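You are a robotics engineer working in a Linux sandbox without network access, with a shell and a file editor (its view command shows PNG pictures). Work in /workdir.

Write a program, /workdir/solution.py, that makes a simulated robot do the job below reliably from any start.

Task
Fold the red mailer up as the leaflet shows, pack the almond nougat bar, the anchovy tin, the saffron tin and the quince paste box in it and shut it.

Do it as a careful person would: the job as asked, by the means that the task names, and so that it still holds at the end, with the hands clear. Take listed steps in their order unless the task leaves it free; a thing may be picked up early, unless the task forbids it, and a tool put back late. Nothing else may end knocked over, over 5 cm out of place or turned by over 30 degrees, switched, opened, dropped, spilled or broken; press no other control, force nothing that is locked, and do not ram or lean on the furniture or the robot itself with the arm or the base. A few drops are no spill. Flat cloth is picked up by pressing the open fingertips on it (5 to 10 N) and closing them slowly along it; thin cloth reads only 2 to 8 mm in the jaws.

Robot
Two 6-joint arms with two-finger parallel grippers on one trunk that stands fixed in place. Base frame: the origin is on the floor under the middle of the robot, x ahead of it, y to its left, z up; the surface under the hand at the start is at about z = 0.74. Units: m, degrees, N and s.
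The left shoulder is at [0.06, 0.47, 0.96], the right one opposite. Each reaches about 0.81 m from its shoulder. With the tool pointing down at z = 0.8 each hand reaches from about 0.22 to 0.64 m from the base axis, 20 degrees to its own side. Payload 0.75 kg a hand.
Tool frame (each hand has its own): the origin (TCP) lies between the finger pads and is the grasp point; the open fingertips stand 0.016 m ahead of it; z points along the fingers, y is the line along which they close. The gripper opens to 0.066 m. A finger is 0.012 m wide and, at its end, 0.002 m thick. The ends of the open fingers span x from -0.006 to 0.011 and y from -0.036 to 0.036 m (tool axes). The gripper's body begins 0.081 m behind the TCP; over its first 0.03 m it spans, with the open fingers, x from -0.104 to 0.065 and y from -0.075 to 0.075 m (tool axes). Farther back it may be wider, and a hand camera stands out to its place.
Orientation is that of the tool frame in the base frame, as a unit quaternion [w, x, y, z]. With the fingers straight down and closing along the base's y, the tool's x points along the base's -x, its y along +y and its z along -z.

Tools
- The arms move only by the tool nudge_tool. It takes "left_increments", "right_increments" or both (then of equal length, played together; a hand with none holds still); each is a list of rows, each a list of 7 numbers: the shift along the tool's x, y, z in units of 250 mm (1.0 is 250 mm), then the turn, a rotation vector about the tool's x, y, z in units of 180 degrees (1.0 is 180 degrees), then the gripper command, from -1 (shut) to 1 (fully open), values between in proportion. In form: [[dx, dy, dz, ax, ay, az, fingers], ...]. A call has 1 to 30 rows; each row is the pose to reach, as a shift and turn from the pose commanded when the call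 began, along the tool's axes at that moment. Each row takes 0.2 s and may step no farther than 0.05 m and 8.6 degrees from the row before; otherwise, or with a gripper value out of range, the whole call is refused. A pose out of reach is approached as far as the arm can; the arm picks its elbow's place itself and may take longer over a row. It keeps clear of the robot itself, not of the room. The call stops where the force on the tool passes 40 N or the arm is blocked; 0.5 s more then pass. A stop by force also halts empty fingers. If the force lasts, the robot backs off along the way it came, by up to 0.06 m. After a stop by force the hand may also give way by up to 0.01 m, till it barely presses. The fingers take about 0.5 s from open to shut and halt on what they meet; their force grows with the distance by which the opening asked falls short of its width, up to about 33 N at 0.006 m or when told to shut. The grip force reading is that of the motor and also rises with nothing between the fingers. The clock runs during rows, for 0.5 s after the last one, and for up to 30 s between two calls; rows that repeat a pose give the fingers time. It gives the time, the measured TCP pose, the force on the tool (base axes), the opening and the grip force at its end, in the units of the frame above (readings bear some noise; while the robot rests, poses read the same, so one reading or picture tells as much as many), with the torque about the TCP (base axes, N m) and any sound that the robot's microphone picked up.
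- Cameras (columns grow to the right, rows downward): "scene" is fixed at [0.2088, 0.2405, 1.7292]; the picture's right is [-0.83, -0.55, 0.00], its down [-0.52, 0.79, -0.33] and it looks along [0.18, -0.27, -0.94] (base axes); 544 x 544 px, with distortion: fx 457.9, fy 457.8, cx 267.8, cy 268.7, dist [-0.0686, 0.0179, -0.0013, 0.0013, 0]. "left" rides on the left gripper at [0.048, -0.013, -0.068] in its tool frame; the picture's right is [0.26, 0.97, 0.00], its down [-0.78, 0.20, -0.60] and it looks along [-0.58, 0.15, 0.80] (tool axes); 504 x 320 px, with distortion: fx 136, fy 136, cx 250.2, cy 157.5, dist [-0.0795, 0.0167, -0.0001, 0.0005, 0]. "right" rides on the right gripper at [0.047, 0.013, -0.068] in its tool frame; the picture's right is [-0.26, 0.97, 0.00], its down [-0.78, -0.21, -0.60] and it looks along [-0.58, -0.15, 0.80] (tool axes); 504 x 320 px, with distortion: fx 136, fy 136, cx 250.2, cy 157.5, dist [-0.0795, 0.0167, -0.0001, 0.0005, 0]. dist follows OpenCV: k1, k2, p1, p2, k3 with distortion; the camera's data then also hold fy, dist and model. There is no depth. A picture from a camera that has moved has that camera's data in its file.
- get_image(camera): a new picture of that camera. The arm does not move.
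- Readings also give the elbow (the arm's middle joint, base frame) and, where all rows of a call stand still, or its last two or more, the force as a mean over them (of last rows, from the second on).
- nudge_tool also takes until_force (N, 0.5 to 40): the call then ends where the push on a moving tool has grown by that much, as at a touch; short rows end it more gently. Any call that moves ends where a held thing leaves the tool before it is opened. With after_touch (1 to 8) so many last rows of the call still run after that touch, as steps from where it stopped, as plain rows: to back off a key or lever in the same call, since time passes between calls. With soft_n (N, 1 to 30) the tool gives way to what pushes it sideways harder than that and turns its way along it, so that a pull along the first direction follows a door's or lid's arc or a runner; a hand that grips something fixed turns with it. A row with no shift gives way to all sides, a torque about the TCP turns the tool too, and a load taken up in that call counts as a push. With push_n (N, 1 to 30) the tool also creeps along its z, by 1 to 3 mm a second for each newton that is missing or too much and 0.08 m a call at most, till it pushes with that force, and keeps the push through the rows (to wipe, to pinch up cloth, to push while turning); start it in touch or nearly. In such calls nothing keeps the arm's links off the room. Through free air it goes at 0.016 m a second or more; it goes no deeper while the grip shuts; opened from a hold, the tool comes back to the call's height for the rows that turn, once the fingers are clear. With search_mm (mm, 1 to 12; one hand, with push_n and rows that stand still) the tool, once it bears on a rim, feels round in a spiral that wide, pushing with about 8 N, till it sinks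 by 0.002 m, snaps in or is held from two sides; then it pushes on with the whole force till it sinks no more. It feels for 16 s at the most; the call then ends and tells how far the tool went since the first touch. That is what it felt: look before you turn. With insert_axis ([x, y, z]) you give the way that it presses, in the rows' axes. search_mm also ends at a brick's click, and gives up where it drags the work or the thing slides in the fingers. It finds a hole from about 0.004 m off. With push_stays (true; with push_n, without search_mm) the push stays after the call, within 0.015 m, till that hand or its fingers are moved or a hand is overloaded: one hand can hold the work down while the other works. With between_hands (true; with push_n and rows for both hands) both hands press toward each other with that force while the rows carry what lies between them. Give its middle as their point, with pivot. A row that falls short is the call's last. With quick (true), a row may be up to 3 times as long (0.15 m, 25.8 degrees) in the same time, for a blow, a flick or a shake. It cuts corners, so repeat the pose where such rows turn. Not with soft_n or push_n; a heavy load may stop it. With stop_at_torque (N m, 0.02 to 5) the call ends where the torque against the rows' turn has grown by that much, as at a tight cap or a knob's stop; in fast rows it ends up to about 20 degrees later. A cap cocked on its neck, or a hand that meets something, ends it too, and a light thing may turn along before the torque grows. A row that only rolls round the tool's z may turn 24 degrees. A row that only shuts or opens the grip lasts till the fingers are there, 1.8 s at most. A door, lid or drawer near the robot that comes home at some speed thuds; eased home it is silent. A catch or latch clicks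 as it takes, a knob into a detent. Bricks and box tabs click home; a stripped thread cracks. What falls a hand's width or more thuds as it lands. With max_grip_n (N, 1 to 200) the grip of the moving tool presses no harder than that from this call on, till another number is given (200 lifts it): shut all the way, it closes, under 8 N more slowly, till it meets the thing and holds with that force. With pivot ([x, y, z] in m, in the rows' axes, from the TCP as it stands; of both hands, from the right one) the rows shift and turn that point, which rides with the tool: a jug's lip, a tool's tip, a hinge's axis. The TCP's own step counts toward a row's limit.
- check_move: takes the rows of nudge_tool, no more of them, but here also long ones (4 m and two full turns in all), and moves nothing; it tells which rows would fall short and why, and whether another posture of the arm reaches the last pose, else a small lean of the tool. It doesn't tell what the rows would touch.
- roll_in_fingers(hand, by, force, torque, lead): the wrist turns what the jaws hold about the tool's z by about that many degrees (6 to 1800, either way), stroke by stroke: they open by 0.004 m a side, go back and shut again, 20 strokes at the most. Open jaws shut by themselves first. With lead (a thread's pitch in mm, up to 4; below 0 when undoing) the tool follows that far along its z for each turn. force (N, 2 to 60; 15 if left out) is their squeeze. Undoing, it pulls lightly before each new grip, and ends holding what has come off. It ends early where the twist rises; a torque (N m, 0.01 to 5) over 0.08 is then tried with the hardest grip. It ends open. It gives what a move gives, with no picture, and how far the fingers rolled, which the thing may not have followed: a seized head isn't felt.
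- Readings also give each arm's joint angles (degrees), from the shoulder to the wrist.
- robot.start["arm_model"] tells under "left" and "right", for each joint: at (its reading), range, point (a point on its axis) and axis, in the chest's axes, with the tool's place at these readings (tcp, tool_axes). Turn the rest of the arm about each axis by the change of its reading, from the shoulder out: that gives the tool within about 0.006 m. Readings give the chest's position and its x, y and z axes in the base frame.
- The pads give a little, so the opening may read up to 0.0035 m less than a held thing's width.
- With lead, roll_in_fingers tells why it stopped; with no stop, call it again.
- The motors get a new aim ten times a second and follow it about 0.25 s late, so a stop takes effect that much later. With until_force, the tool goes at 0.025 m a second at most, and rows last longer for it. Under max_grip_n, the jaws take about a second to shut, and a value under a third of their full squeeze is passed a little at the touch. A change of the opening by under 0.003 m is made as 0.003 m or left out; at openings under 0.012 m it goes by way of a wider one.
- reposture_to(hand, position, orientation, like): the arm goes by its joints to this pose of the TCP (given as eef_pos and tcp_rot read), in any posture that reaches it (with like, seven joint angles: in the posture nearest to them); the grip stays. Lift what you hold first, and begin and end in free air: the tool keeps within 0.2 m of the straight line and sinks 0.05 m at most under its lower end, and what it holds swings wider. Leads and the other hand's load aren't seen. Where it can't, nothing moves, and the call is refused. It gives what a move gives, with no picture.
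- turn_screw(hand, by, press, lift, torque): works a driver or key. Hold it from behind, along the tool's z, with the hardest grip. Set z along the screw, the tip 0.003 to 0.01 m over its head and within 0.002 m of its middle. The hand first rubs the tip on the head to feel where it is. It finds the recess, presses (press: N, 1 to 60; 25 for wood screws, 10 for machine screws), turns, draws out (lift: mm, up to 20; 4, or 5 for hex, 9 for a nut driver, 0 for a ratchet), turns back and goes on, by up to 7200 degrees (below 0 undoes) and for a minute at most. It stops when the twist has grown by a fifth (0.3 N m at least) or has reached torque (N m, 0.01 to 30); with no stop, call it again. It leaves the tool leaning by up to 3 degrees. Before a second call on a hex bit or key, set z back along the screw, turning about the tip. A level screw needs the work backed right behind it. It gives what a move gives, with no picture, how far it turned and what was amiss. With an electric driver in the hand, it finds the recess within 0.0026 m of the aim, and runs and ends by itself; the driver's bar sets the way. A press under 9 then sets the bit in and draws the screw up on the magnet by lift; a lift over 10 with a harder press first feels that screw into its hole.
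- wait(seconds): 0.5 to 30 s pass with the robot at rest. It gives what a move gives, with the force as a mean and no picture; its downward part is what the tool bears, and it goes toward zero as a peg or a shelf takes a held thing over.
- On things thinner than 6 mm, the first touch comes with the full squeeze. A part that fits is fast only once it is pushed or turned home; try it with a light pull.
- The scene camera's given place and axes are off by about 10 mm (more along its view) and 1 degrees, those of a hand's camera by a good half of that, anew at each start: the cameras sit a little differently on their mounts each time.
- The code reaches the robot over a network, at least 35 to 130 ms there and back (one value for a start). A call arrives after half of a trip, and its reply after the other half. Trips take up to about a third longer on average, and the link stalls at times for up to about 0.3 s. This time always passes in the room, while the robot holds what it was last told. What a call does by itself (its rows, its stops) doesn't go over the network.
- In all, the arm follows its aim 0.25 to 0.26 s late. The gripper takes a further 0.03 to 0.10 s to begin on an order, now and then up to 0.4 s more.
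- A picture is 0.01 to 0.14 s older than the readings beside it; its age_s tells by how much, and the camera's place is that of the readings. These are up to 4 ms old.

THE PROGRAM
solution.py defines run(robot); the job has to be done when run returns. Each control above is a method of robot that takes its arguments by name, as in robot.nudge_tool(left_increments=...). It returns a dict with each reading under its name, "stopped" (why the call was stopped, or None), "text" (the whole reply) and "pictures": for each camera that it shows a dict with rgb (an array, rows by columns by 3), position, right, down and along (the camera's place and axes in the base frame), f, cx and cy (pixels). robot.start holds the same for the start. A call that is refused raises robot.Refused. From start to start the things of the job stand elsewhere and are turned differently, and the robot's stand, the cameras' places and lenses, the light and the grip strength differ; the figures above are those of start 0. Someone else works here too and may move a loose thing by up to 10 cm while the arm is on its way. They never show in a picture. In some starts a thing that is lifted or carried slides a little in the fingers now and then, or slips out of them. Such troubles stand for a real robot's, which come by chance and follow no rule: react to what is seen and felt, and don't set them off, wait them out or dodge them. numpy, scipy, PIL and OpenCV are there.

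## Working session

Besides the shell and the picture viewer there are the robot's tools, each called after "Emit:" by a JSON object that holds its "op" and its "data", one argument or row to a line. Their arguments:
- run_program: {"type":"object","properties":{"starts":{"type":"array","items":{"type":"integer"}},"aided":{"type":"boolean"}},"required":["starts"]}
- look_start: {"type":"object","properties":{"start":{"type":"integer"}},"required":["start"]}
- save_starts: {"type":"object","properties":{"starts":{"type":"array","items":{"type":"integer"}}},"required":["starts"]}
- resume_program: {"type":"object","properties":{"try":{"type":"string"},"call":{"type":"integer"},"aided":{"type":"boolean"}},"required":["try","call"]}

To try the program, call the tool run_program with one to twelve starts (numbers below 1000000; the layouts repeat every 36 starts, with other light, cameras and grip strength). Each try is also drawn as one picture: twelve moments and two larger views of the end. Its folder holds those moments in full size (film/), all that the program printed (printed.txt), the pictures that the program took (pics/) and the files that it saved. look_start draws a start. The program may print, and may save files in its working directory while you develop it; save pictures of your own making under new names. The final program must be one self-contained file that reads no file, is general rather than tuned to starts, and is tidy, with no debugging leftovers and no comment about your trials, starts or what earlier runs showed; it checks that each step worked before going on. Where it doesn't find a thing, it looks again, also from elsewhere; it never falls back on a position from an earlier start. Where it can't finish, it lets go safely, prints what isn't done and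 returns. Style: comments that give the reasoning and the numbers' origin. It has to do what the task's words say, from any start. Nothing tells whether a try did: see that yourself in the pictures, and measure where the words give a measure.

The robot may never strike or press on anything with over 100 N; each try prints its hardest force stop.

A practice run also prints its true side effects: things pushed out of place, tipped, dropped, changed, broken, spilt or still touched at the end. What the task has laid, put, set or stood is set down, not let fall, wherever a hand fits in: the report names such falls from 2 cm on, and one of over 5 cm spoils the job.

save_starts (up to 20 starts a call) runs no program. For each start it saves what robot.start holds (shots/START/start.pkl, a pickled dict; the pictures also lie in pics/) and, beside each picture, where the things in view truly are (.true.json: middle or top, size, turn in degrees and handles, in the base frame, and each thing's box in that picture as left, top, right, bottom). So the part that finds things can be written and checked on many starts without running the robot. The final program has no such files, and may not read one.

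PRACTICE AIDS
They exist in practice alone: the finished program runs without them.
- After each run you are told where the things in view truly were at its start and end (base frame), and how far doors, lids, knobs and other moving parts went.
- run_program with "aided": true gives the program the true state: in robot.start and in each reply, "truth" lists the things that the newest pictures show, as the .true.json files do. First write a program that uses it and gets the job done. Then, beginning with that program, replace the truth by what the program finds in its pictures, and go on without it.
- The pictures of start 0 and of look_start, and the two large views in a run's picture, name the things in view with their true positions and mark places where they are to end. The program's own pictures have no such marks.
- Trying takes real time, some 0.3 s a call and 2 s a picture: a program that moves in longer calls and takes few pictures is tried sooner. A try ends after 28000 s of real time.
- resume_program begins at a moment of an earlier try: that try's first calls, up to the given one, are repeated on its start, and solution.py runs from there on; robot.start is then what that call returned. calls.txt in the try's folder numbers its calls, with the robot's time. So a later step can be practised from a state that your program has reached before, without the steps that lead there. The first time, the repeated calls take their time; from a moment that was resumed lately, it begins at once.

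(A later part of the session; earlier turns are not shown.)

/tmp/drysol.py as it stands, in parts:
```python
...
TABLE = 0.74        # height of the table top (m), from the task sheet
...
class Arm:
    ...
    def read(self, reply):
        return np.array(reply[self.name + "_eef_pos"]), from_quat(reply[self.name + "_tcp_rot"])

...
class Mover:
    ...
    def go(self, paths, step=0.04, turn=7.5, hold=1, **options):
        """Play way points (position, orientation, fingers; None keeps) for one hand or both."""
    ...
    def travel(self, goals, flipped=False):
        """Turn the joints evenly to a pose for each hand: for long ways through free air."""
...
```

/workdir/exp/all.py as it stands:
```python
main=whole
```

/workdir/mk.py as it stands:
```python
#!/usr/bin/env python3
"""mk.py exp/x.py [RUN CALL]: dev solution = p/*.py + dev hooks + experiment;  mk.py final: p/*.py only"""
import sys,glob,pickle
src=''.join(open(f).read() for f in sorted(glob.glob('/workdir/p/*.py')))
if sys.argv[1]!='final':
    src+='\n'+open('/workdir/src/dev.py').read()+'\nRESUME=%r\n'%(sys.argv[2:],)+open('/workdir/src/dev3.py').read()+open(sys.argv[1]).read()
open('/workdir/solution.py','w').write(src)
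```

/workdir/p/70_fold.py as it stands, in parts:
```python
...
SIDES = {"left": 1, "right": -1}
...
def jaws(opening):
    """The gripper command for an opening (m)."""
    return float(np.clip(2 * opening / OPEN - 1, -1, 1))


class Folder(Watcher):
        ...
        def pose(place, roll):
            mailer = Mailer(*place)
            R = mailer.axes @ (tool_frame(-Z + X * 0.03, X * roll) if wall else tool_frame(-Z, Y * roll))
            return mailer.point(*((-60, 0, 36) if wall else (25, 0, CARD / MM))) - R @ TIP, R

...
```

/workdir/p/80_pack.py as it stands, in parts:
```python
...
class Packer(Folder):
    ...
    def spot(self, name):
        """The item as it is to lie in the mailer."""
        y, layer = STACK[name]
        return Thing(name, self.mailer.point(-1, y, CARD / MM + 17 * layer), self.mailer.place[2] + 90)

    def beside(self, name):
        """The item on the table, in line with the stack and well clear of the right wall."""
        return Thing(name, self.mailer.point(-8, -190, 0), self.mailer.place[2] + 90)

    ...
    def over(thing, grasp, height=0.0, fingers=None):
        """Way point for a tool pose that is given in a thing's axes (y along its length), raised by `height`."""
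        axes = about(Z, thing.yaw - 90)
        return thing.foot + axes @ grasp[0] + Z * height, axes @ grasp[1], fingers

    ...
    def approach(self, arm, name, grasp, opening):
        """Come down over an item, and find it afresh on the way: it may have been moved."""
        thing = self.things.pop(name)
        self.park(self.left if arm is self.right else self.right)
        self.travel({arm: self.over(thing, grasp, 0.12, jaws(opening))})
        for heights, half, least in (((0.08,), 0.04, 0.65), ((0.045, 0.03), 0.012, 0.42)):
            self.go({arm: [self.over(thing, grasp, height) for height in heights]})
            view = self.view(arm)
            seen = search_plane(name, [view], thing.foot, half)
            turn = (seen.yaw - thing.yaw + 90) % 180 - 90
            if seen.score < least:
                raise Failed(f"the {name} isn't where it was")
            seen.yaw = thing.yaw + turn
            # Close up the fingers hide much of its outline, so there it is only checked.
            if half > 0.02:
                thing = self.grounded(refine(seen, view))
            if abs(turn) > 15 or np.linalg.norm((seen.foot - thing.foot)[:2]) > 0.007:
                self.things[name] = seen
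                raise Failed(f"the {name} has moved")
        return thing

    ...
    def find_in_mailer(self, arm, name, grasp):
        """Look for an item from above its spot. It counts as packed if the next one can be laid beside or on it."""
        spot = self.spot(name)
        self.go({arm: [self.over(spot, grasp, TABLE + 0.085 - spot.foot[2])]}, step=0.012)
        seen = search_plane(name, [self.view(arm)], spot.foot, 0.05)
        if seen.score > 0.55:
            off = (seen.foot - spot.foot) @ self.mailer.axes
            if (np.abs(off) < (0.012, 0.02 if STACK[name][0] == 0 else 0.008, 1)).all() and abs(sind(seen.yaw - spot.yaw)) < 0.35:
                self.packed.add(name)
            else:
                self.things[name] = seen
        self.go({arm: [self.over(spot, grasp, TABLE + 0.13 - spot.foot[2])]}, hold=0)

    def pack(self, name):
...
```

```bash
cd /workdir && (python3 dry.py -w 6 10 > /tmp/d1.txt 2>&1 & python3 dry.py -w 27 18 > /tmp/d2.txt 2>&1; wait); cat /tmp/d1.txt /tmp/d2.txt | cut -c1-170
```

```text
start 6 [0.29, 0.251] 10.0     ['shut_lid:1320', 'let_up:1035'] right [60, 26, 79, 13, 54, 148] hands:21
The mailer is folded, packed and shut.
   t 855 calls 354 pics 94 drag[0.42, 0.18, -182.0] drag[0.35, 0.15, -5.0] drag[0.36, 0.31, -5.0] anc:r20/-62 anc:l0/0 qui:r20/28 qui:l0/0 saf:r20/28 saf:l0/0 alm:l0/-62 
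start 10 [0.341, 0.226] 5.0     ['lock_side:1655', 'roll_flap:1252'] left [20, 25, 118, 0, 36, -165] rail/LI:-2
    ['pack:1541', 'find_in_mailer:1514'] right [61, 63, 17, 5, 88, -23] J3:17
  T ['pack:1525', 'approach:1461'] right [36, 10, 114, -5, 31, 11] J3:23 f-/tuck:2
    ['pack:1541', 'find_in_mailer:1514'] right [61, 62, 18, 2, 95, -23] J3:18
  T ['slide:1489', 'approach:1461'] right [38, 53, 33, -2, 77, 9] J3:22 f-/tuck:1 f+/tuck:-3
    ['pack:1541', 'find_in_mailer:1514'] right [61, 63, 17, 5, 88, -23] J3:17
  T ['shut_lid:1315', 'hold_down:1024'] right [55, 24, 87, 17, 47, 116] J3:21
    ['shut_lid:1320', 'let_up:1035'] right [56, 17, 93, 16, 49, 141] hands:19
The mailer is folded, packed and shut.
   t 766 calls 312 pics 84 drag[0.42, 0.16, -182.0] drag[0.35, 0.09, -5.0] anc:r12/35 qui:r24/-55 saf:r4/-55 slidealm alm:r12/35
start 27 [0.251, 0.144] 12.0     ['pack:1541', 'find_in_mailer:1514'] right [61, 59, 23, 2, 93, -24] J3:23
    ['pack:1541', 'find_in_mailer:1514'] right [61, 62, 18, 5, 87, -24] J3:18
  T ['slide:1489', 'approach:1461'] right [37, -11, 135, 9, 62, -136] J3:25
    ['slide:1492', 'press:1002'] right [37, 12, 142, 14, 34, -143] minx:0.16
    ['pack:1522', 'slide:1493'] right [39, 16, 132, 13, 37, -139] minx:0.173
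    ['pack:1541', 'find_in_mailer:1514'] right [58, 59, 24, 7, 99, -26] J3:24
    ['pack:1541', 'find_in_mailer:1514'] right [61, 59, 23, 2, 93, -24] J3:23
  T ['shut_lid:1315', 'hold_down:1024'] right [53, 20, 94, 19, 47, 110] J3:25
    ['shut_lid:1320', 'let_up:1035'] right [53, 12, 101, 18, 48, 137] hands:19
The mailer is folded, packed and shut.
   t 800 calls 324 pics 87 drag[0.32, 0.17, 0.0] drag[0.42, 0.1, -182.0] drag[0.35, 0.06, -5.0] anc:r4/83 qui:r12/-7 slidesaf saf:r8/-7 alm:r4/83
start 18 [0.303, 0.322] 2.0     ['pack_in:1664', 'pack:1526'] right [37, 28, 119, 36, 6, -42] J5:6
    ['pack_in:1664', 'pack:1527'] right [37, 28, 119, 36, 6, -42] J5:6
    ['pack_in:1664', 'pack:1526'] right [50, 28, 119, -31, 5, 36] J5:5
    ['pack_in:1664', 'pack:1527'] right [50, 28, 119, -31, 5, 36] J5:5
  T ['pack:1525', 'approach:1461'] left [48, 56, 35, -1, 60, 3] f+/RW:1
    ['shut_lid:1320', 'let_up:1035'] right [61, 29, 74, 12, 55, 149] hands:21
The mailer is folded, packed and shut.
   t 858 calls 354 pics 94 drag[0.42, 0.2, -182.0] drag[0.35, 0.16, -5.0] drag[0.36, 0.33, -5.0] anc:r28/49 anc:l0/0 qui:r28/-41 qui:l0/0 saf:r28/-41 saf:l0/0 alm:l28/49 
```

```bash
cd /workdir && python3 - <<'E'
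s=open('/workdir/p/80_pack.py').read()
s=s.replace('''        self.go({arm: [self.over(spot, grasp, TABLE + 0.13 - spot.foot[2])]}, hold=0)
''','''        self.go({arm: [(arm.pose(arm.aim)[0] + self.mailer.axes @ Y * SIDES[arm.name] * 0.19, None, None)]}, hold=0)
''')
s=s.replace('''        self.travel({arm: self.over(thing, grasp, 0.12, jaws(opening))})
''','''        if arm is self.left:    # it keeps in front of the open lid
            self.travel({arm: self.over(self.beside(name), grasp, 0.16)})
        self.travel({arm: self.over(thing, grasp, 0.1, jaws(opening))})
''')
open('/workdir/p/80_pack.py','w').write(s)
E
python3 dry.py -w 10 | cut -c1-170 & python3 dry.py -w 18 | cut -c1-170 | grep -v J5; wait; python3 mk.py exp/all.py
```

```text
start 10 [0.341, 0.226] 5.0     ['lock_side:1657', 'roll_flap:1252'] left [20, 25, 118, 0, 36, -165] rail/LI:-2
    ['shut_lid:1320', 'let_up:1035'] right [56, 17, 93, 16, 49, 141] hands:19
The mailer is folded, packed and shut.
   t 767 calls 312 pics 84 drag[0.42, 0.16, -182.0] drag[0.35, 0.09, -5.0] anc:r12/35 qui:r24/-55 saf:r4/-55 slidealm alm:r12/35
  T ['pack:1527', 'approach:1462'] left [39, 9, 109, 32, 49, -75] f+/LW:3
    ['shut_lid:1320', 'let_up:1035'] right [61, 29, 74, 12, 55, 149] hands:21
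The mailer is folded, packed and shut.
   t 864 calls 358 pics 94 drag[0.42, 0.2, -182.0] drag[0.35, 0.16, -5.0] drag[0.36, 0.33, -5.0] anc:r28/49 anc:l0/0 qui:r28/-41 qui:l0/0 saf:r28/-41 saf:l0/0 alm:l28/49 
```

```bash
cd /workdir && python3 - <<'E'
s=open('/workdir/p/80_pack.py').read()
s=s.replace('''            self.travel({arm: self.over(self.beside(name), grasp, 0.16)})
''','''            self.travel({arm: self.over(self.spot(name), grasp, 0.11)})
            self.go({arm: [self.over(self.beside(name), grasp, 0.12)]}, hold=0)
''')
open('/workdir/p/80_pack.py','w').write(s)
E
python3 dry.py -w 29 | cut -c1-170 & python3 dry.py -w 18 | cut -c1-170 | grep -v J5; wait; python3 mk.py exp/all.py
```

```text
start 29 [0.297, 0.303] -12.0     ['lock_side:1658', 'roll_flap:1252'] left [17, 24, 119, 0, 35, -167] rail/LI:-2
    ['shut_lid:1320', 'let_up:1035'] right [60, 25, 80, 13, 53, 147] hands:21
The mailer is folded, packed and shut.
   t 865 calls 359 pics 95 drag[0.32, 0.3, 0.0] drag[0.42, 0.18, -182.0] drag[0.35, 0.14, -5.0] drag[0.36, 0.3, -5.0] anc:r20/-72 anc:l0/0 qui:l4/18 saf:l12/18 alm:r20/-7
    ['shut_lid:1320', 'let_up:1035'] right [61, 29, 74, 12, 55, 149] hands:21
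The mailer is folded, packed and shut.
   t 868 calls 362 pics 94 drag[0.42, 0.2, -182.0] drag[0.35, 0.16, -5.0] drag[0.36, 0.33, -5.0] anc:r28/49 anc:l0/0 qui:r28/-41 qui:l0/0 saf:r28/-41 saf:l0/0 alm:l28/49 
```

Emit:
{"op": "run_program", "data": {
  "starts": [36,41,49,43,42,46,38,45],
  "aided": true
}}

```text
start 36: the program ran to its end; ended at 669 s after 303 calls; force stops 1, the hardest at 44 N; side effects: none; picture: runs/045_start36/film.png
truly, at the start (base frame, m): red mailer middle [0.35, 0.148, 0.741], turned -80.0 degrees; almond nougat bar middle [0.327, -0.225, 0.752], turned 67.0 degrees; red mailer inside top [0.354, 0.149, 0.743], turned -80.0 degrees; anchovy tin middle [0.399, -0.255, 0.752], turned 67.0 degrees; saffron tin middle [0.475, -0.333, 0.752], turned 157.0 degrees; quince paste box middle [0.508, -0.255, 0.752], turned 157.0 degrees; red mailer right outer wall middle [0.372, 0.023, 0.741], turned to -0.0 degrees (shut 90.0, open 0.0); red mailer right wall top middle [0.378, -0.009, 0.741], turned to 0.0 degrees (shut 90.0, open 0.0); red mailer right front ear middle [0.286, 0.014, 0.741], turned to -0.0 degrees (shut 90.0, open 0.0); red mailer right inner wall middle [0.384, -0.041, 0.741], turned to 0.0 degrees (shut 90.0, open 0.0); red mailer right back ear middle [0.457, 0.044, 0.741], turned to 0.0 degrees (shut 90.0, open 0.0); red mailer front wall middle [0.264, 0.133, 0.741], turned to 0.0 degrees (shut 90.0, open 0.0); red mailer back wall middle [0.437, 0.164, 0.741], turned to -0.0 degrees (shut 90.0, open 0.0); black treats tray middle [0.418, -0.263, 0.746], turned 67.0 degrees; red mailer right lid wing middle [0.542, 0.072, 0.741], turned to 0.0 degrees (shut 90.0, open 0.0); red mailer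 lid middle [0.522, 0.179, 0.741], turned to -0.0 degrees (shut 90.0, open 0.0)
truly, at the end (base frame, m): red mailer middle [0.418, 0.17, 0.741], turned -95.0 degrees; almond nougat bar middle [0.327, -0.225, 0.752], turned 67.0 degrees; red mailer inside top [0.422, 0.169, 0.743], turned -95.0 degrees; anchovy tin middle [0.399, -0.255, 0.752], turned 67.0 degrees; saffron tin middle [0.475, -0.333, 0.752], turned 157.0 degrees; quince paste box middle [0.508, -0.255, 0.752], turned 157.0 degrees; red mailer left inner wall middle [0.429, 0.307, 0.795], turned to 69.4 degrees (shut 90.0, open 0.0); red mailer left lid wing middle [0.495, 0.272, 0.858], turned to 0.0 degrees (shut 90.0, open 0.0); red mailer left front ear middle [0.39, 0.266, 0.772], turned to 92.5 degrees (shut 90.0, open 0.0); red mailer left outer wall middle [0.428, 0.294, 0.754], turned to 25.5 degrees (shut 90.0, open 0.0); black treats tray middle [0.418, -0.263, 0.746], turned 67.0 degrees; red mailer left back ear middle [0.46, 0.259, 0.771], turned to 94.3 degrees (shut 90.0, open 0.0); red mailer tuck flap middle [0.492, 0.163, 0.939], turned to -0.0 degrees (shut 90.0, open 0.0); red mailer front wall middle [0.356, 0.175, 0.77], turned to 83.8 degrees (shut 90.0, open 0.0); red mailer lid middle [0.485, 0.164, 0.857], turned to -0.4 degrees (shut 90.0, open 0.0); red mailer back wall middle [0.478, 0.165, 0.771], turned to 85.8 degrees (shut 90.0, open 0.0)
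truly, parts that move: red mailer right outer wall turns from 90 (shut) to 0 (open) degrees: -0 at the start, -6.8 to 7 on the way, 0 at the end; red mailer right wall top turns from 90 (shut) to 0 (open) degrees: 0 at the start, -0.3 to 3.6 on the way, -0.1 at the end; red mailer right front ear turns from 90 (shut) to 0 (open) degrees: -0 at the start, -7.6 to 1.7 on the way, -5.8 at the end; red mailer right inner wall turns from 90 (shut) to 0 (open) degrees: 0 at the start, 0 to 3.2 on the way, 0.1 at the end; red mailer right back ear turns from 90 (shut) to 0 (open) degrees: 0 at the start, -9.5 to 0.7 on the way, -9.3 at the end; red mailer front wall turns from 90 (shut) to 0 (open) degrees: 0 at the start, -1.2 to 143.7 on the way, 83.8 at the end; red mailer back wall turns from 90 (shut) to 0 (open) degrees: -0 at the start, -0.2 to 145.3 on the way, 85.8 at the end; red mailer right lid wing turns from 90 (shut) to 0 (open) degrees: 0 at the start, 0 to 0.8 on the way, 0.8 at the end
locking the left side: stopped in row 14 (left hand): the force on the tool passed its limit at 44 N (the readings are from after the stop); the commanded pose is now the measured one
Not done: ['locking the left side']

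start 41: the program ran to its end; ended at 649 s after 282 calls; force stops 1, the hardest at 41 N; side effects: none; picture: runs/045_start41/film.png
truly, at the start (base frame, m): red mailer middle [0.344, 0.061, 0.741], turned -80.0 degrees; almond nougat bar middle [0.395, -0.266, 0.752], turned 75.0 degrees; red mailer inside top [0.348, 0.061, 0.743], turned -80.0 degrees; anchovy tin middle [0.47, -0.287, 0.752], turned 75.0 degrees; saffron tin middle [0.555, -0.354, 0.752], turned 165.0 degrees; quince paste box middle [0.577, -0.273, 0.752], turned 165.0 degrees; red mailer right outer wall middle [0.365, -0.065, 0.741], turned to -0.0 degrees (shut 90.0, open 0.0); black treats tray middle [0.489, -0.292, 0.746], turned 75.0 degrees; red mailer front wall middle [0.258, 0.046, 0.741], turned to 0.0 degrees (shut 90.0, open 0.0); red mailer back wall middle [0.431, 0.075, 0.741], turned to -0.0 degrees (shut 90.0, open 0.0); red mailer right wall top middle [0.371, -0.097, 0.741], turned to 0.0 degrees (shut 90.0, open 0.0); red mailer right front ear middle [0.279, -0.073, 0.741], turned to -0.0 degrees (shut 90.0, open 0.0); red mailer right back ear middle [0.45, -0.044, 0.741], turned to 0.0 degrees (shut 90.0, open 0.0); red mailer right inner wall middle [0.376, -0.128, 0.741], turned to 0.0 degrees (shut 90.0, open 0.0); red mailer left outer wall middle [0.323, 0.186, 0.741], turned to -0.0 degrees (shut 90.0, open 0.0); red mailer lid middle [0.516, 0.089, 0.741], turned to -0.0 degrees (shut 90.0, open 0.0)
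truly, at the end (base frame, m): red mailer middle [0.422, 0.164, 0.742], turned -96.0 degrees; almond nougat bar middle [0.395, -0.266, 0.752], turned 75.0 degrees; red mailer inside top [0.426, 0.163, 0.743], turned -96.0 degrees; anchovy tin middle [0.47, -0.287, 0.752], turned 75.0 degrees; saffron tin middle [0.555, -0.354, 0.752], turned 165.0 degrees; quince paste box middle [0.577, -0.273, 0.752], turned 165.0 degrees; red mailer left inner wall middle [0.439, 0.323, 0.811], turned to 10.0 degrees (shut 90.0, open 0.0); red mailer left wall top middle [0.437, 0.304, 0.785], turned to -0.9 degrees (shut 90.0, open 0.0); red mailer left lid wing middle [0.507, 0.264, 0.857], turned to 0.0 degrees (shut 90.0, open 0.0); red mailer left front ear middle [0.397, 0.261, 0.771], turned to 92.9 degrees (shut 90.0, open 0.0); red mailer left outer wall middle [0.434, 0.282, 0.762], turned to 45.6 degrees (shut 90.0, open 0.0); red mailer left back ear middle [0.468, 0.254, 0.772], turned to 90.7 degrees (shut 90.0, open 0.0); black treats tray middle [0.489, -0.292, 0.746], turned 75.0 degrees; red mailer tuck flap middle [0.506, 0.155, 0.938], turned to -0.0 degrees (shut 90.0, open 0.0); red mailer front wall middle [0.362, 0.17, 0.77], turned to 86.1 degrees (shut 90.0, open 0.0); red mailer lid middle [0.496, 0.156, 0.856], turned to -0.2 degrees (shut 90.0, open 0.0)
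truly, parts that move: red mailer right outer wall turns from 90 (shut) to 0 (open) degrees: -0 at the start, -0.6 to 6.8 on the way, -0 at the end; red mailer front wall turns from 90 (shut) to 0 (open) degrees: 0 at the start, -0.3 to 144 on the way, 86.1 at the end; red mailer back wall turns from 90 (shut) to 0 (open) degrees: -0 at the start, -0.1 to 145.4 on the way, 82.7 at the end; red mailer right wall top turns from 90 (shut) to 0 (open) degrees: 0 at the start, -0.2 to 3.9 on the way, -0.1 at the end; red mailer right front ear turns from 90 (shut) to 0 (open) degrees: -0 at the start, -7.6 to 1.2 on the way, -6.8 at the end; red mailer right back ear turns from 90 (shut) to 0 (open) degrees: 0 at the start, -9.7 to 0.8 on the way, -9.6 at the end; red mailer right inner wall turns from 90 (shut) to 0 (open) degrees: 0 at the start, 0 to 2.8 on the way, 0.1 at the end; red mailer left outer wall turns from 90 (shut) to 0 (open) degrees: -0 at the start, -0 to 86.9 on the way, 45.6 at the end
locking the left side: stopped in row 13 (left hand): the force on the tool passed its limit at 41 N (the readings are from after the stop); the commanded pose is now the measured one
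Not done: ['locking the left side']

start 49: the program ran to its end; ended at 1100 s after 501 calls; force stops 0; side effects: none; picture: runs/045_start49/film.png
truly, at the start (base frame, m): red mailer middle [0.406, 0.235, 0.741], turned -82.0 degrees; almond nougat bar middle [0.448, -0.284, 0.752], turned 155.0 degrees; red mailer inside top [0.41, 0.236, 0.743], turned -82.0 degrees; anchovy tin middle [0.481, -0.213, 0.752], turned 155.0 degrees; saffron tin middle [0.561, -0.141, 0.752], turned -115.0 degrees; quince paste box middle [0.485, -0.105, 0.752], turned -115.0 degrees; red mailer right front ear middle [0.338, 0.103, 0.741], turned to -0.0 degrees (shut 90.0, open 0.0); red mailer right outer wall middle [0.425, 0.109, 0.741], turned to -0.0 degrees (shut 90.0, open 0.0); red mailer front wall middle [0.319, 0.222, 0.741], turned to 0.0 degrees (shut 90.0, open 0.0); red mailer right wall top middle [0.429, 0.077, 0.741], turned to 0.0 degrees (shut 90.0, open 0.0); red mailer right inner wall middle [0.434, 0.045, 0.741], turned to 0.0 degrees (shut 90.0, open 0.0); red mailer right back ear middle [0.509, 0.128, 0.741], turned to 0.0 degrees (shut 90.0, open 0.0); black treats tray middle [0.489, -0.195, 0.746], turned 155.0 degrees; red mailer back wall middle [0.494, 0.248, 0.741], turned to -0.0 degrees (shut 90.0, open 0.0); red mailer left front ear middle [0.303, 0.342, 0.741], turned to -0.0 degrees (shut 90.0, open 0.0); red mailer left outer wall middle [0.388, 0.361, 0.741], turned to -0.0 degrees (shut 90.0, open 0.0)
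truly, at the end (base frame, m): red mailer middle [0.365, -0.04, 0.785], turned -97.0 degrees; almond nougat bar middle [0.448, -0.284, 0.752], turned 155.0 degrees; anchovy tin middle [0.482, -0.218, 0.752], turned 154.0 degrees; saffron tin middle [0.561, -0.141, 0.752], turned -115.0 degrees; red mailer right wall top middle [0.397, -0.14, 0.824], turned to 79.8 degrees (shut 90.0, open 0.0); red mailer right outer wall middle [0.375, -0.14, 0.804], turned to 89.6 degrees (shut 90.0, open 0.0); red mailer right inner wall middle [0.377, -0.133, 0.805], turned to 99.3 degrees (shut 90.0, open 0.0); black treats tray middle [0.489, -0.195, 0.746], turned 155.0 degrees; red mailer right lid wing middle [0.497, -0.15, 0.79], turned to 72.0 degrees (shut 90.0, open 0.0); red mailer front wall middle [0.348, -0.038, 0.849], turned to 89.6 degrees (shut 90.0, open 0.0); red mailer left outer wall middle [0.399, 0.055, 0.804], turned to 89.6 degrees (shut 90.0, open 0.0); red mailer left wall top middle [0.42, 0.049, 0.824], turned to 80.5 degrees (shut 90.0, open 0.0); red mailer left inner wall middle [0.399, 0.048, 0.805], turned to 98.7 degrees (shut 90.0, open 0.0)
truly, parts that move: red mailer right front ear turns from 90 (shut) to 0 (open) degrees: -0 at the start, -8.3 to 165.9 on the way, 90.5 at the end; red mailer right outer wall turns from 90 (shut) to 0 (open) degrees: -0 at the start, -0.6 to 90.5 on the way, 89.6 at the end; red mailer front wall turns from 90 (shut) to 0 (open) degrees: 0 at the start, -0.5 to 144.6 on the way, 89.6 at the end; red mailer right wall top turns from 90 (shut) to 0 (open) degrees: 0 at the start, -0.2 to 99.2 on the way, 79.8 at the end; red mailer right inner wall turns from 90 (shut) to 0 (open) degrees: 0 at the start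, 0 to 110.6 on the way, 99.3 at the end; red mailer right back ear turns from 90 (shut) to 0 (open) degrees: 0 at the start, -11.2 to 165.2 on the way, 89.5 at the end; red mailer back wall turns from 90 (shut) to 0 (open) degrees: -0 at the start, -0.3 to 146.3 on the way, 89.5 at the end; red mailer left front ear turns from 90 (shut) to 0 (open) degrees: -0 at the start, -29 to 164.2 on the way, 89.5 at the end
packing the anchovy tin: the mailer isn't where it was
packing the anchovy tin: the mailer isn't where it was
packing the anchovy tin: the mailer isn't where it was
Not done: ['packing the anchovy tin']

start 43: the program ran to its end; ended at 1042 s after 487 calls; force stops 0; side effects: none; picture: runs/045_start43/film.png
truly, at the start (base frame, m): red mailer middle [0.253, 0.152, 0.741], turned -91.0 degrees; almond nougat bar middle [0.217, -0.215, 0.752], turned 91.0 degrees; red mailer inside top [0.257, 0.152, 0.743], turned -91.0 degrees; anchovy tin middle [0.295, -0.214, 0.752], turned 91.0 degrees; saffron tin middle [0.396, -0.254, 0.752], turned -179.0 degrees; quince paste box middle [0.394, -0.17, 0.752], turned -179.0 degrees; red mailer back wall middle [0.341, 0.151, 0.741], turned to -0.0 degrees (shut 90.0, open 0.0); red mailer right back ear middle [0.337, 0.03, 0.741], turned to 0.0 degrees (shut 90.0, open 0.0); red mailer lid middle [0.427, 0.149, 0.741], turned to -0.0 degrees (shut 90.0, open 0.0); red mailer right lid wing middle [0.426, 0.041, 0.741], turned to 0.0 degrees (shut 90.0, open 0.0); red mailer right outer wall middle [0.25, 0.025, 0.741], turned to -0.0 degrees (shut 90.0, open 0.0); red mailer right wall top middle [0.25, -0.007, 0.741], turned to 0.0 degrees (shut 90.0, open 0.0); black treats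 tray middle [0.315, -0.214, 0.746], turned 91.0 degrees; red mailer left back ear middle [0.342, 0.272, 0.741], turned to 0.0 degrees (shut 90.0, open 0.0); red mailer left lid wing middle [0.43, 0.258, 0.741], turned to 0.0 degrees (shut 90.0, open 0.0); red mailer tuck flap middle [0.51, 0.148, 0.741], turned to -0.0 degrees (shut 90.0, open 0.0)
truly, at the end (base frame, m): red mailer middle [0.46, 0.105, 0.741], turned 74.0 degrees; almond nougat bar middle [0.217, -0.215, 0.752], turned 91.0 degrees; red mailer inside top [0.457, 0.106, 0.743], turned 74.0 degrees; anchovy tin middle [0.295, -0.214, 0.752], turned 91.0 degrees; saffron tin middle [0.396, -0.254, 0.752], turned -179.0 degrees; quince paste box middle [0.394, -0.17, 0.752], turned -179.0 degrees; red mailer right lid wing middle [0.436, 0.225, 0.858], turned to 3.2 degrees (shut 90.0, open 0.0); red mailer tuck flap middle [0.407, 0.12, 0.94], turned to 0.0 degrees (shut 90.0, open 0.0); black treats tray middle [0.315, -0.214, 0.746], turned 91.0 degrees; red mailer lid middle [0.406, 0.121, 0.857], turned to 0.8 degrees (shut 90.0, open 0.0); red mailer right wall top middle [0.486, 0.197, 0.8], turned to 81.6 degrees (shut 90.0, open 0.0); red mailer right outer wall middle [0.487, 0.2, 0.771], turned to 89.6 degrees (shut 90.0, open 0.0); red mailer right inner wall middle [0.485, 0.193, 0.772], turned to 97.6 degrees (shut 90.0, open 0.0); red mailer back wall middle [0.404, 0.121, 0.771], turned to 90.6 degrees (shut 90.0, open 0.0); red mailer left lid wing middle [0.376, 0.016, 0.858], turned to 0.0 degrees (shut 90.0, open 0.0)
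truly, parts that move: red mailer back wall turns from 90 (shut) to 0 (open) degrees: -0 at the start, -0 to 145.2 on the way, 90.6 at the end; red mailer right back ear turns from 90 (shut) to 0 (open) degrees: 0 at the start, -9.3 to 166.7 on the way, 89.5 at the end; red mailer lid turns from 90 (shut) to 0 (open) degrees: -0 at the start, -0.5 to 3.6 on the way, 0.8 at the end; red mailer right lid wing turns from 90 (shut) to 0 (open) degrees: 0 at the start, 0 to 7.6 on the way, 3.2 at the end; red mailer right outer wall turns from 90 (shut) to 0 (open) degrees: -0 at the start, -0.7 to 90.6 on the way, 89.6 at the end; red mailer right wall top turns from 90 (shut) to 0 (open) degrees: 0 at the start, -0.3 to 96.5 on the way, 81.6 at the end; red mailer left back ear turns from 90 (shut) to 0 (open) degrees: 0 at the start, -26.1 to 163.4 on the way, 90.7 at the end; red mailer left lid wing turns from 90 (shut) to 0 (open) degrees: 0 at the start, 0 to 0 on the way, 0 at the end
folding the right wing in: the left hand can't reach [0.51  0.083 0.864]
folding the right wing in: the left hand can't reach [0.516 0.09  0.886]
folding the right wing in: the left hand can't reach [0.517 0.09  0.886]
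Not done: ['folding the right wing in']

start 42: the program ran to its end; ended at 1236 s after 573 calls; force stops 0; side effects: none; picture: runs/045_start42/film.png
truly, at the start (base frame, m): red mailer middle [0.29, 0.251, 0.741], turned -80.0 degrees; almond nougat bar middle [0.301, -0.044, 0.752], turned 24.0 degrees; red mailer inside top [0.294, 0.252, 0.743], turned -80.0 degrees; anchovy tin middle [0.332, -0.116, 0.752], turned 24.0 degrees; saffron tin middle [0.333, -0.224, 0.752], turned 114.0 degrees; quince paste box middle [0.41, -0.191, 0.752], turned 114.0 degrees; black treats tray middle [0.34, -0.134, 0.746], turned 24.0 degrees; red mailer right back ear middle [0.396, 0.147, 0.741], turned to 0.0 degrees (shut 90.0, open 0.0); red mailer back wall middle [0.377, 0.266, 0.741], turned to -0.0 degrees (shut 90.0, open 0.0); red mailer right outer wall middle [0.312, 0.126, 0.741], turned to -0.0 degrees (shut 90.0, open 0.0); red mailer right lid wing middle [0.482, 0.175, 0.741], turned to 0.0 degrees (shut 90.0, open 0.0); red mailer right wall top middle [0.318, 0.094, 0.741], turned to 0.0 degrees (shut 90.0, open 0.0); red mailer lid middle [0.462, 0.281, 0.741], turned to -0.0 degrees (shut 90.0, open 0.0); red mailer right inner wall middle [0.323, 0.062, 0.741], turned to 0.0 degrees (shut 90.0, open 0.0); red mailer right front ear middle [0.226, 0.117, 0.741], turned to -0.0 degrees (shut 90.0, open 0.0); red mailer front wall middle [0.204, 0.236, 0.741], turned to 0.0 degrees (shut 90.0, open 0.0)
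truly, at the end (base frame, m): red mailer middle [0.32, 0.175, 0.741], turned -82.0 degrees; almond nougat bar middle [0.301, -0.044, 0.752], turned 23.0 degrees; red mailer inside top [0.324, 0.175, 0.743], turned -82.0 degrees; anchovy tin middle [0.332, -0.116, 0.752], turned 23.0 degrees; saffron tin middle [0.333, -0.224, 0.752], turned 113.0 degrees; quince paste box middle [0.41, -0.191, 0.752], turned 113.0 degrees; red mailer left lid wing middle [0.361, 0.29, 0.858], turned to 1.4 degrees (shut 90.0, open 0.0); red mailer left wall top middle [0.306, 0.269, 0.8], turned to 80.2 degrees (shut 90.0, open 0.0); red mailer tuck flap middle [0.375, 0.183, 0.94], turned to 0.0 degrees (shut 90.0, open 0.0); red mailer left outer wall middle [0.306, 0.272, 0.771], turned to 89.6 degrees (shut 90.0, open 0.0); red mailer left inner wall middle [0.307, 0.265, 0.772], turned to 99.0 degrees (shut 90.0, open 0.0); red mailer lid middle [0.376, 0.183, 0.857], turned to 0.5 degrees (shut 90.0, open 0.0); red mailer back wall middle [0.378, 0.183, 0.771], turned to 90.5 degrees (shut 90.0, open 0.0); red mailer front wall middle [0.261, 0.166, 0.77], turned to 89.5 degrees (shut 90.0, open 0.0); red mailer right lid wing middle [0.368, 0.09, 0.858], turned to 80.6 degrees (shut 90.0, open 0.0); black treats tray middle [0.34, -0.134, 0.746], turned 23.0 degrees
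truly, parts that move: red mailer right back ear turns from 90 (shut) to 0 (open) degrees: 0 at the start, -8.9 to 161.3 on the way, 89.5 at the end; red mailer back wall turns from 90 (shut) to 0 (open) degrees: -0 at the start, -0 to 144.9 on the way, 90.5 at the end; red mailer right outer wall turns from 90 (shut) to 0 (open) degrees: -0 at the start, -0.6 to 90.5 on the way, 89.6 at the end; red mailer right lid wing turns from 90 (shut) to 0 (open) degrees: 0 at the start, 0 to 142.3 on the way, 80.6 at the end; red mailer right wall top turns from 90 (shut) to 0 (open) degrees: 0 at the start, -0.2 to 99.3 on the way, 80.3 at the end; red mailer lid turns from 90 (shut) to 0 (open) degrees: -0 at the start, -0.4 to 4.3 on the way, 0.5 at the end; red mailer right inner wall turns from 90 (shut) to 0 (open) degrees: 0 at the start, 0 to 110.3 on the way, 98.9 at the end; red mailer right front ear turns from 90 (shut) to 0 (open) degrees: -0 at the start, -21.9 to 165.1 on the way, 89.5 at the end
raising the front wall: it found no way there; nothing moved
Not done: ['folding the left wing in']

start 46: the program ran to its end; ended at 566 s after 254 calls; force stops 2, the hardest at 45 N; side effects: none; picture: runs/045_start46/film.png
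truly, at the start (base frame, m): red mailer middle [0.341, 0.226, 0.741], turned -85.0 degrees; almond nougat bar middle [0.558, -0.086, 0.752], turned -60.0 degrees; red mailer inside top [0.345, 0.226, 0.743], turned -85.0 degrees; anchovy tin middle [0.49, -0.125, 0.752], turned -60.0 degrees; saffron tin middle [0.383, -0.139, 0.752], turned 30.0 degrees; quince paste box middle [0.424, -0.211, 0.752], turned 30.0 degrees; red mailer front wall middle [0.254, 0.218, 0.741], turned to 0.0 degrees (shut 90.0, open 0.0); red mailer right outer wall middle [0.352, 0.099, 0.741], turned to -0.0 degrees (shut 90.0, open 0.0); red mailer right front ear middle [0.265, 0.098, 0.741], turned to -0.0 degrees (shut 90.0, open 0.0); black treats tray middle [0.473, -0.135, 0.746], turned -60.0 degrees; red mailer right wall top middle [0.355, 0.066, 0.741], turned to 0.0 degrees (shut 90.0, open 0.0); red mailer right inner wall middle [0.357, 0.035, 0.741], turned to 0.0 degrees (shut 90.0, open 0.0); red mailer back wall middle [0.429, 0.233, 0.741], turned to -0.0 degrees (shut 90.0, open 0.0); red mailer right back ear middle [0.438, 0.112, 0.741], turned to 0.0 degrees (shut 90.0, open 0.0); red mailer left front ear middle [0.245, 0.339, 0.741], turned to -0.0 degrees (shut 90.0, open 0.0); red mailer left outer wall middle [0.33, 0.353, 0.741], turned to -0.0 degrees (shut 90.0, open 0.0)
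truly, at the end (base frame, m): red mailer middle [0.428, 0.249, 0.741], turned -97.0 degrees; almond nougat bar middle [0.558, -0.086, 0.752], turned -60.0 degrees; red mailer inside top [0.432, 0.248, 0.743], turned -97.0 degrees; anchovy tin middle [0.49, -0.125, 0.752], turned -60.0 degrees; saffron tin middle [0.383, -0.139, 0.752], turned 30.0 degrees; quince paste box middle [0.424, -0.211, 0.752], turned 30.0 degrees; red mailer left inner wall middle [0.447, 0.404, 0.814], turned to 2.7 degrees (shut 90.0, open 0.0); red mailer left front ear middle [0.405, 0.346, 0.771], turned to 91.9 degrees (shut 90.0, open 0.0); red mailer left lid wing middle [0.517, 0.347, 0.857], turned to 0.0 degrees (shut 90.0, open 0.0); red mailer left outer wall middle [0.443, 0.365, 0.764], turned to 49.1 degrees (shut 90.0, open 0.0); red mailer tuck flap middle [0.515, 0.238, 0.938], turned to -0.0 degrees (shut 90.0, open 0.0); red mailer front wall middle [0.368, 0.256, 0.77], turned to 86.6 degrees (shut 90.0, open 0.0); red mailer left back ear middle [0.476, 0.337, 0.773], turned to 92.4 degrees (shut 90.0, open 0.0); red mailer lid middle [0.503, 0.239, 0.856], turned to -0.4 degrees (shut 90.0, open 0.0); red mailer back wall middle [0.491, 0.241, 0.77], turned to 81.9 degrees (shut 90.0, open 0.0); red mailer right front ear middle [0.349, 0.137, 0.769], turned to -9.1 degrees (shut 90.0, open 0.0)
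truly, parts that move: red mailer front wall turns from 90 (shut) to 0 (open) degrees: 0 at the start, -0.4 to 145.4 on the way, 86.6 at the end; red mailer right outer wall turns from 90 (shut) to 0 (open) degrees: -0 at the start, -0.6 to 7.1 on the way, 0 at the end; red mailer right front ear turns from 90 (shut) to 0 (open) degrees: -0 at the start, -9.2 to 1.2 on the way, -9.1 at the end; red mailer right wall top turns from 90 (shut) to 0 (open) degrees: 0 at the start, -0.2 to 3.3 on the way, -0.1 at the end; red mailer right inner wall turns from 90 (shut) to 0 (open) degrees: 0 at the start, 0 to 2.7 on the way, 0.1 at the end; red mailer back wall turns from 90 (shut) to 0 (open) degrees: -0 at the start, -0.2 to 145.8 on the way, 81.9 at the end; red mailer right back ear turns from 90 (shut) to 0 (open) degrees: 0 at the start, -10.5 to 0.3 on the way, -10.4 at the end; red mailer left front ear turns from 90 (shut) to 0 (open) degrees: -0 at the start, -29.4 to 162.1 on the way, 91.9 at the end
locking the left side: stopped in row 12 (left hand): the force on the tool passed its limit at 45 N (the readings are from after the stop); the commanded pose is now the measured one
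locking the left side: stopped in row 14 (left hand): the force on the tool passed its limit at 40 N (the readings are from after the stop); the commanded pose is now the measured one
Not done: ['locking the left side']

start 38: the program ran to its end; ended at 539 s after 232 calls; force stops 2, the hardest at 43 N; side effects: none; picture: runs/045_start38/film.png
truly, at the start (base frame, m): red mailer middle [0.304, 0.176, 0.741], turned -98.0 degrees; almond nougat bar middle [0.304, -0.171, 0.752], turned 47.0 degrees; red mailer inside top [0.308, 0.176, 0.743], turned -98.0 degrees; anchovy tin middle [0.361, -0.224, 0.752], turned 47.0 degrees; saffron tin middle [0.405, -0.323, 0.752], turned 137.0 degrees; quince paste box middle [0.462, -0.262, 0.752], turned 137.0 degrees; black treats tray middle [0.375, -0.238, 0.746], turned 47.0 degrees; red mailer right back ear middle [0.373, 0.044, 0.741], turned to 0.0 degrees (shut 90.0, open 0.0); red mailer right outer wall middle [0.286, 0.05, 0.741], turned to -0.0 degrees (shut 90.0, open 0.0); red mailer right wall top middle [0.281, 0.018, 0.741], turned to 0.0 degrees (shut 90.0, open 0.0); red mailer back wall middle [0.391, 0.164, 0.741], turned to -0.0 degrees (shut 90.0, open 0.0); red mailer right inner wall middle [0.277, -0.013, 0.741], turned to 0.0 degrees (shut 90.0, open 0.0); red mailer right lid wing middle [0.462, 0.044, 0.741], turned to 0.0 degrees (shut 90.0, open 0.0); red mailer right front ear middle [0.201, 0.069, 0.741], turned to -0.0 degrees (shut 90.0, open 0.0); red mailer lid middle [0.477, 0.151, 0.741], turned to -0.0 degrees (shut 90.0, open 0.0); red mailer front wall middle [0.217, 0.189, 0.741], turned to 0.0 degrees (shut 90.0, open 0.0)
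truly, at the end (base frame, m): red mailer middle [0.419, 0.178, 0.742], turned -92.0 degrees; almond nougat bar middle [0.304, -0.171, 0.752], turned 47.0 degrees; red mailer inside top [0.423, 0.178, 0.743], turned -92.0 degrees; anchovy tin middle [0.361, -0.224, 0.752], turned 47.0 degrees; saffron tin middle [0.405, -0.323, 0.752], turned 137.0 degrees; quince paste box middle [0.462, -0.262, 0.752], turned 137.0 degrees; red mailer left inner wall middle [0.422, 0.287, 0.805], turned to 59.5 degrees (shut 90.0, open 0.0); red mailer left wall top middle [0.423, 0.313, 0.79], turned to 44.6 degrees (shut 90.0, open 0.0); red mailer left lid wing middle [0.495, 0.284, 0.857], turned to 0.0 degrees (shut 90.0, open 0.0); red mailer left front ear middle [0.386, 0.278, 0.772], turned to 82.1 degrees (shut 90.0, open 0.0); red mailer left outer wall middle [0.423, 0.295, 0.764], turned to 50.6 degrees (shut 90.0, open 0.0); red mailer tuck flap middle [0.501, 0.176, 0.938], turned to -0.0 degrees (shut 90.0, open 0.0); black treats tray middle [0.375, -0.238, 0.746], turned 47.0 degrees; red mailer front wall middle [0.357, 0.18, 0.77], turned to 84.2 degrees (shut 90.0, open 0.0); red mailer lid middle [0.491, 0.176, 0.856], turned to -0.5 degrees (shut 90.0, open 0.0); red mailer back wall middle [0.481, 0.176, 0.77], turned to 83.6 degrees (shut 90.0, open 0.0)
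truly, parts that move: red mailer right back ear turns from 90 (shut) to 0 (open) degrees: 0 at the start, -7 to 0.9 on the way, -6.9 at the end; red mailer right outer wall turns from 90 (shut) to 0 (open) degrees: -0 at the start, -1.1 to 6.4 on the way, 0 at the end; red mailer right wall top turns from 90 (shut) to 0 (open) degrees: 0 at the start, -0.3 to 3.7 on the way, -0 at the end; red mailer back wall turns from 90 (shut) to 0 (open) degrees: -0 at the start, -0.4 to 143.8 on the way, 83.6 at the end; red mailer right inner wall turns from 90 (shut) to 0 (open) degrees: 0 at the start, 0 to 2.9 on the way, 0 at the end; red mailer right lid wing turns from 90 (shut) to 0 (open) degrees: 0 at the start, 0 to 1.1 on the way, 1 at the end; red mailer right front ear turns from 90 (shut) to 0 (open) degrees: -0 at the start, -7.1 to 1.5 on the way, -7 at the end; red mailer lid turns from 90 (shut) to 0 (open) degrees: -0 at the start, -0.5 to 0.2 on the way, -0.5 at the end
locking the left side: stopped in row 17 (left hand): the force on the tool passed its limit at 42 N (the readings are from after the stop); the commanded pose is now the measured one
locking the left side: stopped in row 17 (left hand): the force on the tool passed its limit at 43 N (the readings are from after the stop); the commanded pose is now the measured one
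Not done: ['locking the left side']

start 45: the program ran to its end; ended at 689 s after 307 calls; force stops 0; side effects: none; picture: runs/045_start45/film.png
truly, at the start (base frame, m): red mailer middle [0.349, 0.161, 0.741], turned -102.0 degrees; almond nougat bar middle [0.386, -0.19, 0.752], turned 92.0 degrees; red mailer inside top [0.353, 0.16, 0.743], turned -102.0 degrees; anchovy tin middle [0.464, -0.187, 0.752], turned 92.0 degrees; saffron tin middle [0.565, -0.225, 0.752], turned -178.0 degrees; quince paste box middle [0.562, -0.141, 0.752], turned -178.0 degrees; black treats tray middle [0.484, -0.186, 0.746], turned 92.0 degrees; red mailer right outer wall middle [0.323, 0.036, 0.741], turned to -0.0 degrees (shut 90.0, open 0.0); red mailer right wall top middle [0.316, 0.004, 0.741], turned to 0.0 degrees (shut 90.0, open 0.0); red mailer right back ear middle [0.409, 0.024, 0.741], turned to 0.0 degrees (shut 90.0, open 0.0); red mailer right front ear middle [0.239, 0.06, 0.741], turned to -0.0 degrees (shut 90.0, open 0.0); red mailer back wall middle [0.435, 0.142, 0.741], turned to -0.0 degrees (shut 90.0, open 0.0); red mailer right inner wall middle [0.309, -0.027, 0.741], turned to 0.0 degrees (shut 90.0, open 0.0); red mailer front wall middle [0.263, 0.179, 0.741], turned to 0.0 degrees (shut 90.0, open 0.0); red mailer right lid wing middle [0.498, 0.018, 0.741], turned to 0.0 degrees (shut 90.0, open 0.0); red mailer lid middle [0.519, 0.125, 0.741], turned to -0.0 degrees (shut 90.0, open 0.0)
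truly, at the end (base frame, m): red mailer middle [0.41, 0.17, 0.741], turned -95.0 degrees; almond nougat bar middle [0.386, -0.19, 0.752], turned 92.0 degrees; red mailer inside top [0.414, 0.17, 0.743], turned -95.0 degrees; anchovy tin middle [0.464, -0.187, 0.752], turned 92.0 degrees; saffron tin middle [0.565, -0.225, 0.752], turned -178.0 degrees; quince paste box middle [0.562, -0.141, 0.752], turned -178.0 degrees; red mailer left inner wall middle [0.42, 0.295, 0.798], turned to 69.5 degrees (shut 90.0, open 0.0); red mailer left wall top middle [0.421, 0.317, 0.778], turned to 39.4 degrees (shut 90.0, open 0.0); red mailer left lid wing middle [0.497, 0.272, 0.856], turned to 0.7 degrees (shut 90.0, open 0.0); red mailer left front ear middle [0.382, 0.267, 0.771], turned to 92.5 degrees (shut 90.0, open 0.0); red mailer left outer wall middle [0.419, 0.292, 0.758], turned to 34.7 degrees (shut 90.0, open 0.0); red mailer left back ear middle [0.455, 0.261, 0.773], turned to 91.4 degrees (shut 90.0, open 0.0); red mailer tuck flap middle [0.503, 0.163, 0.937], turned to -0.0 degrees (shut 90.0, open 0.0); red mailer front wall middle [0.349, 0.175, 0.77], turned to 85.7 degrees (shut 90.0, open 0.0); red mailer lid middle [0.488, 0.164, 0.855], turned to -0.4 degrees (shut 90.0, open 0.0); red mailer back wall middle [0.473, 0.165, 0.77], turned to 80.2 degrees (shut 90.0, open 0.0)
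truly, parts that move: red mailer right outer wall turns from 90 (shut) to 0 (open) degrees: -0 at the start, -1 to 2.4 on the way, 0 at the end; red mailer right wall top turns from 90 (shut) to 0 (open) degrees: 0 at the start, -0.3 to 5.6 on the way, -0.1 at the end; red mailer right back ear turns from 90 (shut) to 0 (open) degrees: 0 at the start, -5.6 to 0.7 on the way, -5.5 at the end; red mailer right front ear turns from 90 (shut) to 0 (open) degrees: -0 at the start, -1.1 to 1.4 on the way, -0.9 at the end; red mailer back wall turns from 90 (shut) to 0 (open) degrees: -0 at the start, -0.3 to 143.4 on the way, 80.2 at the end; red mailer right inner wall turns from 90 (shut) to 0 (open) degrees: 0 at the start, 0 to 4.6 on the way, 0.1 at the end; red mailer front wall turns from 90 (shut) to 0 (open) degrees: 0 at the start, -1 to 143.3 on the way, 85.7 at the end; red mailer right lid wing turns from 90 (shut) to 0 (open) degrees: 0 at the start, 0 to 0.9 on the way, 0.8 at the end
Not done: ['locking the left side']
```

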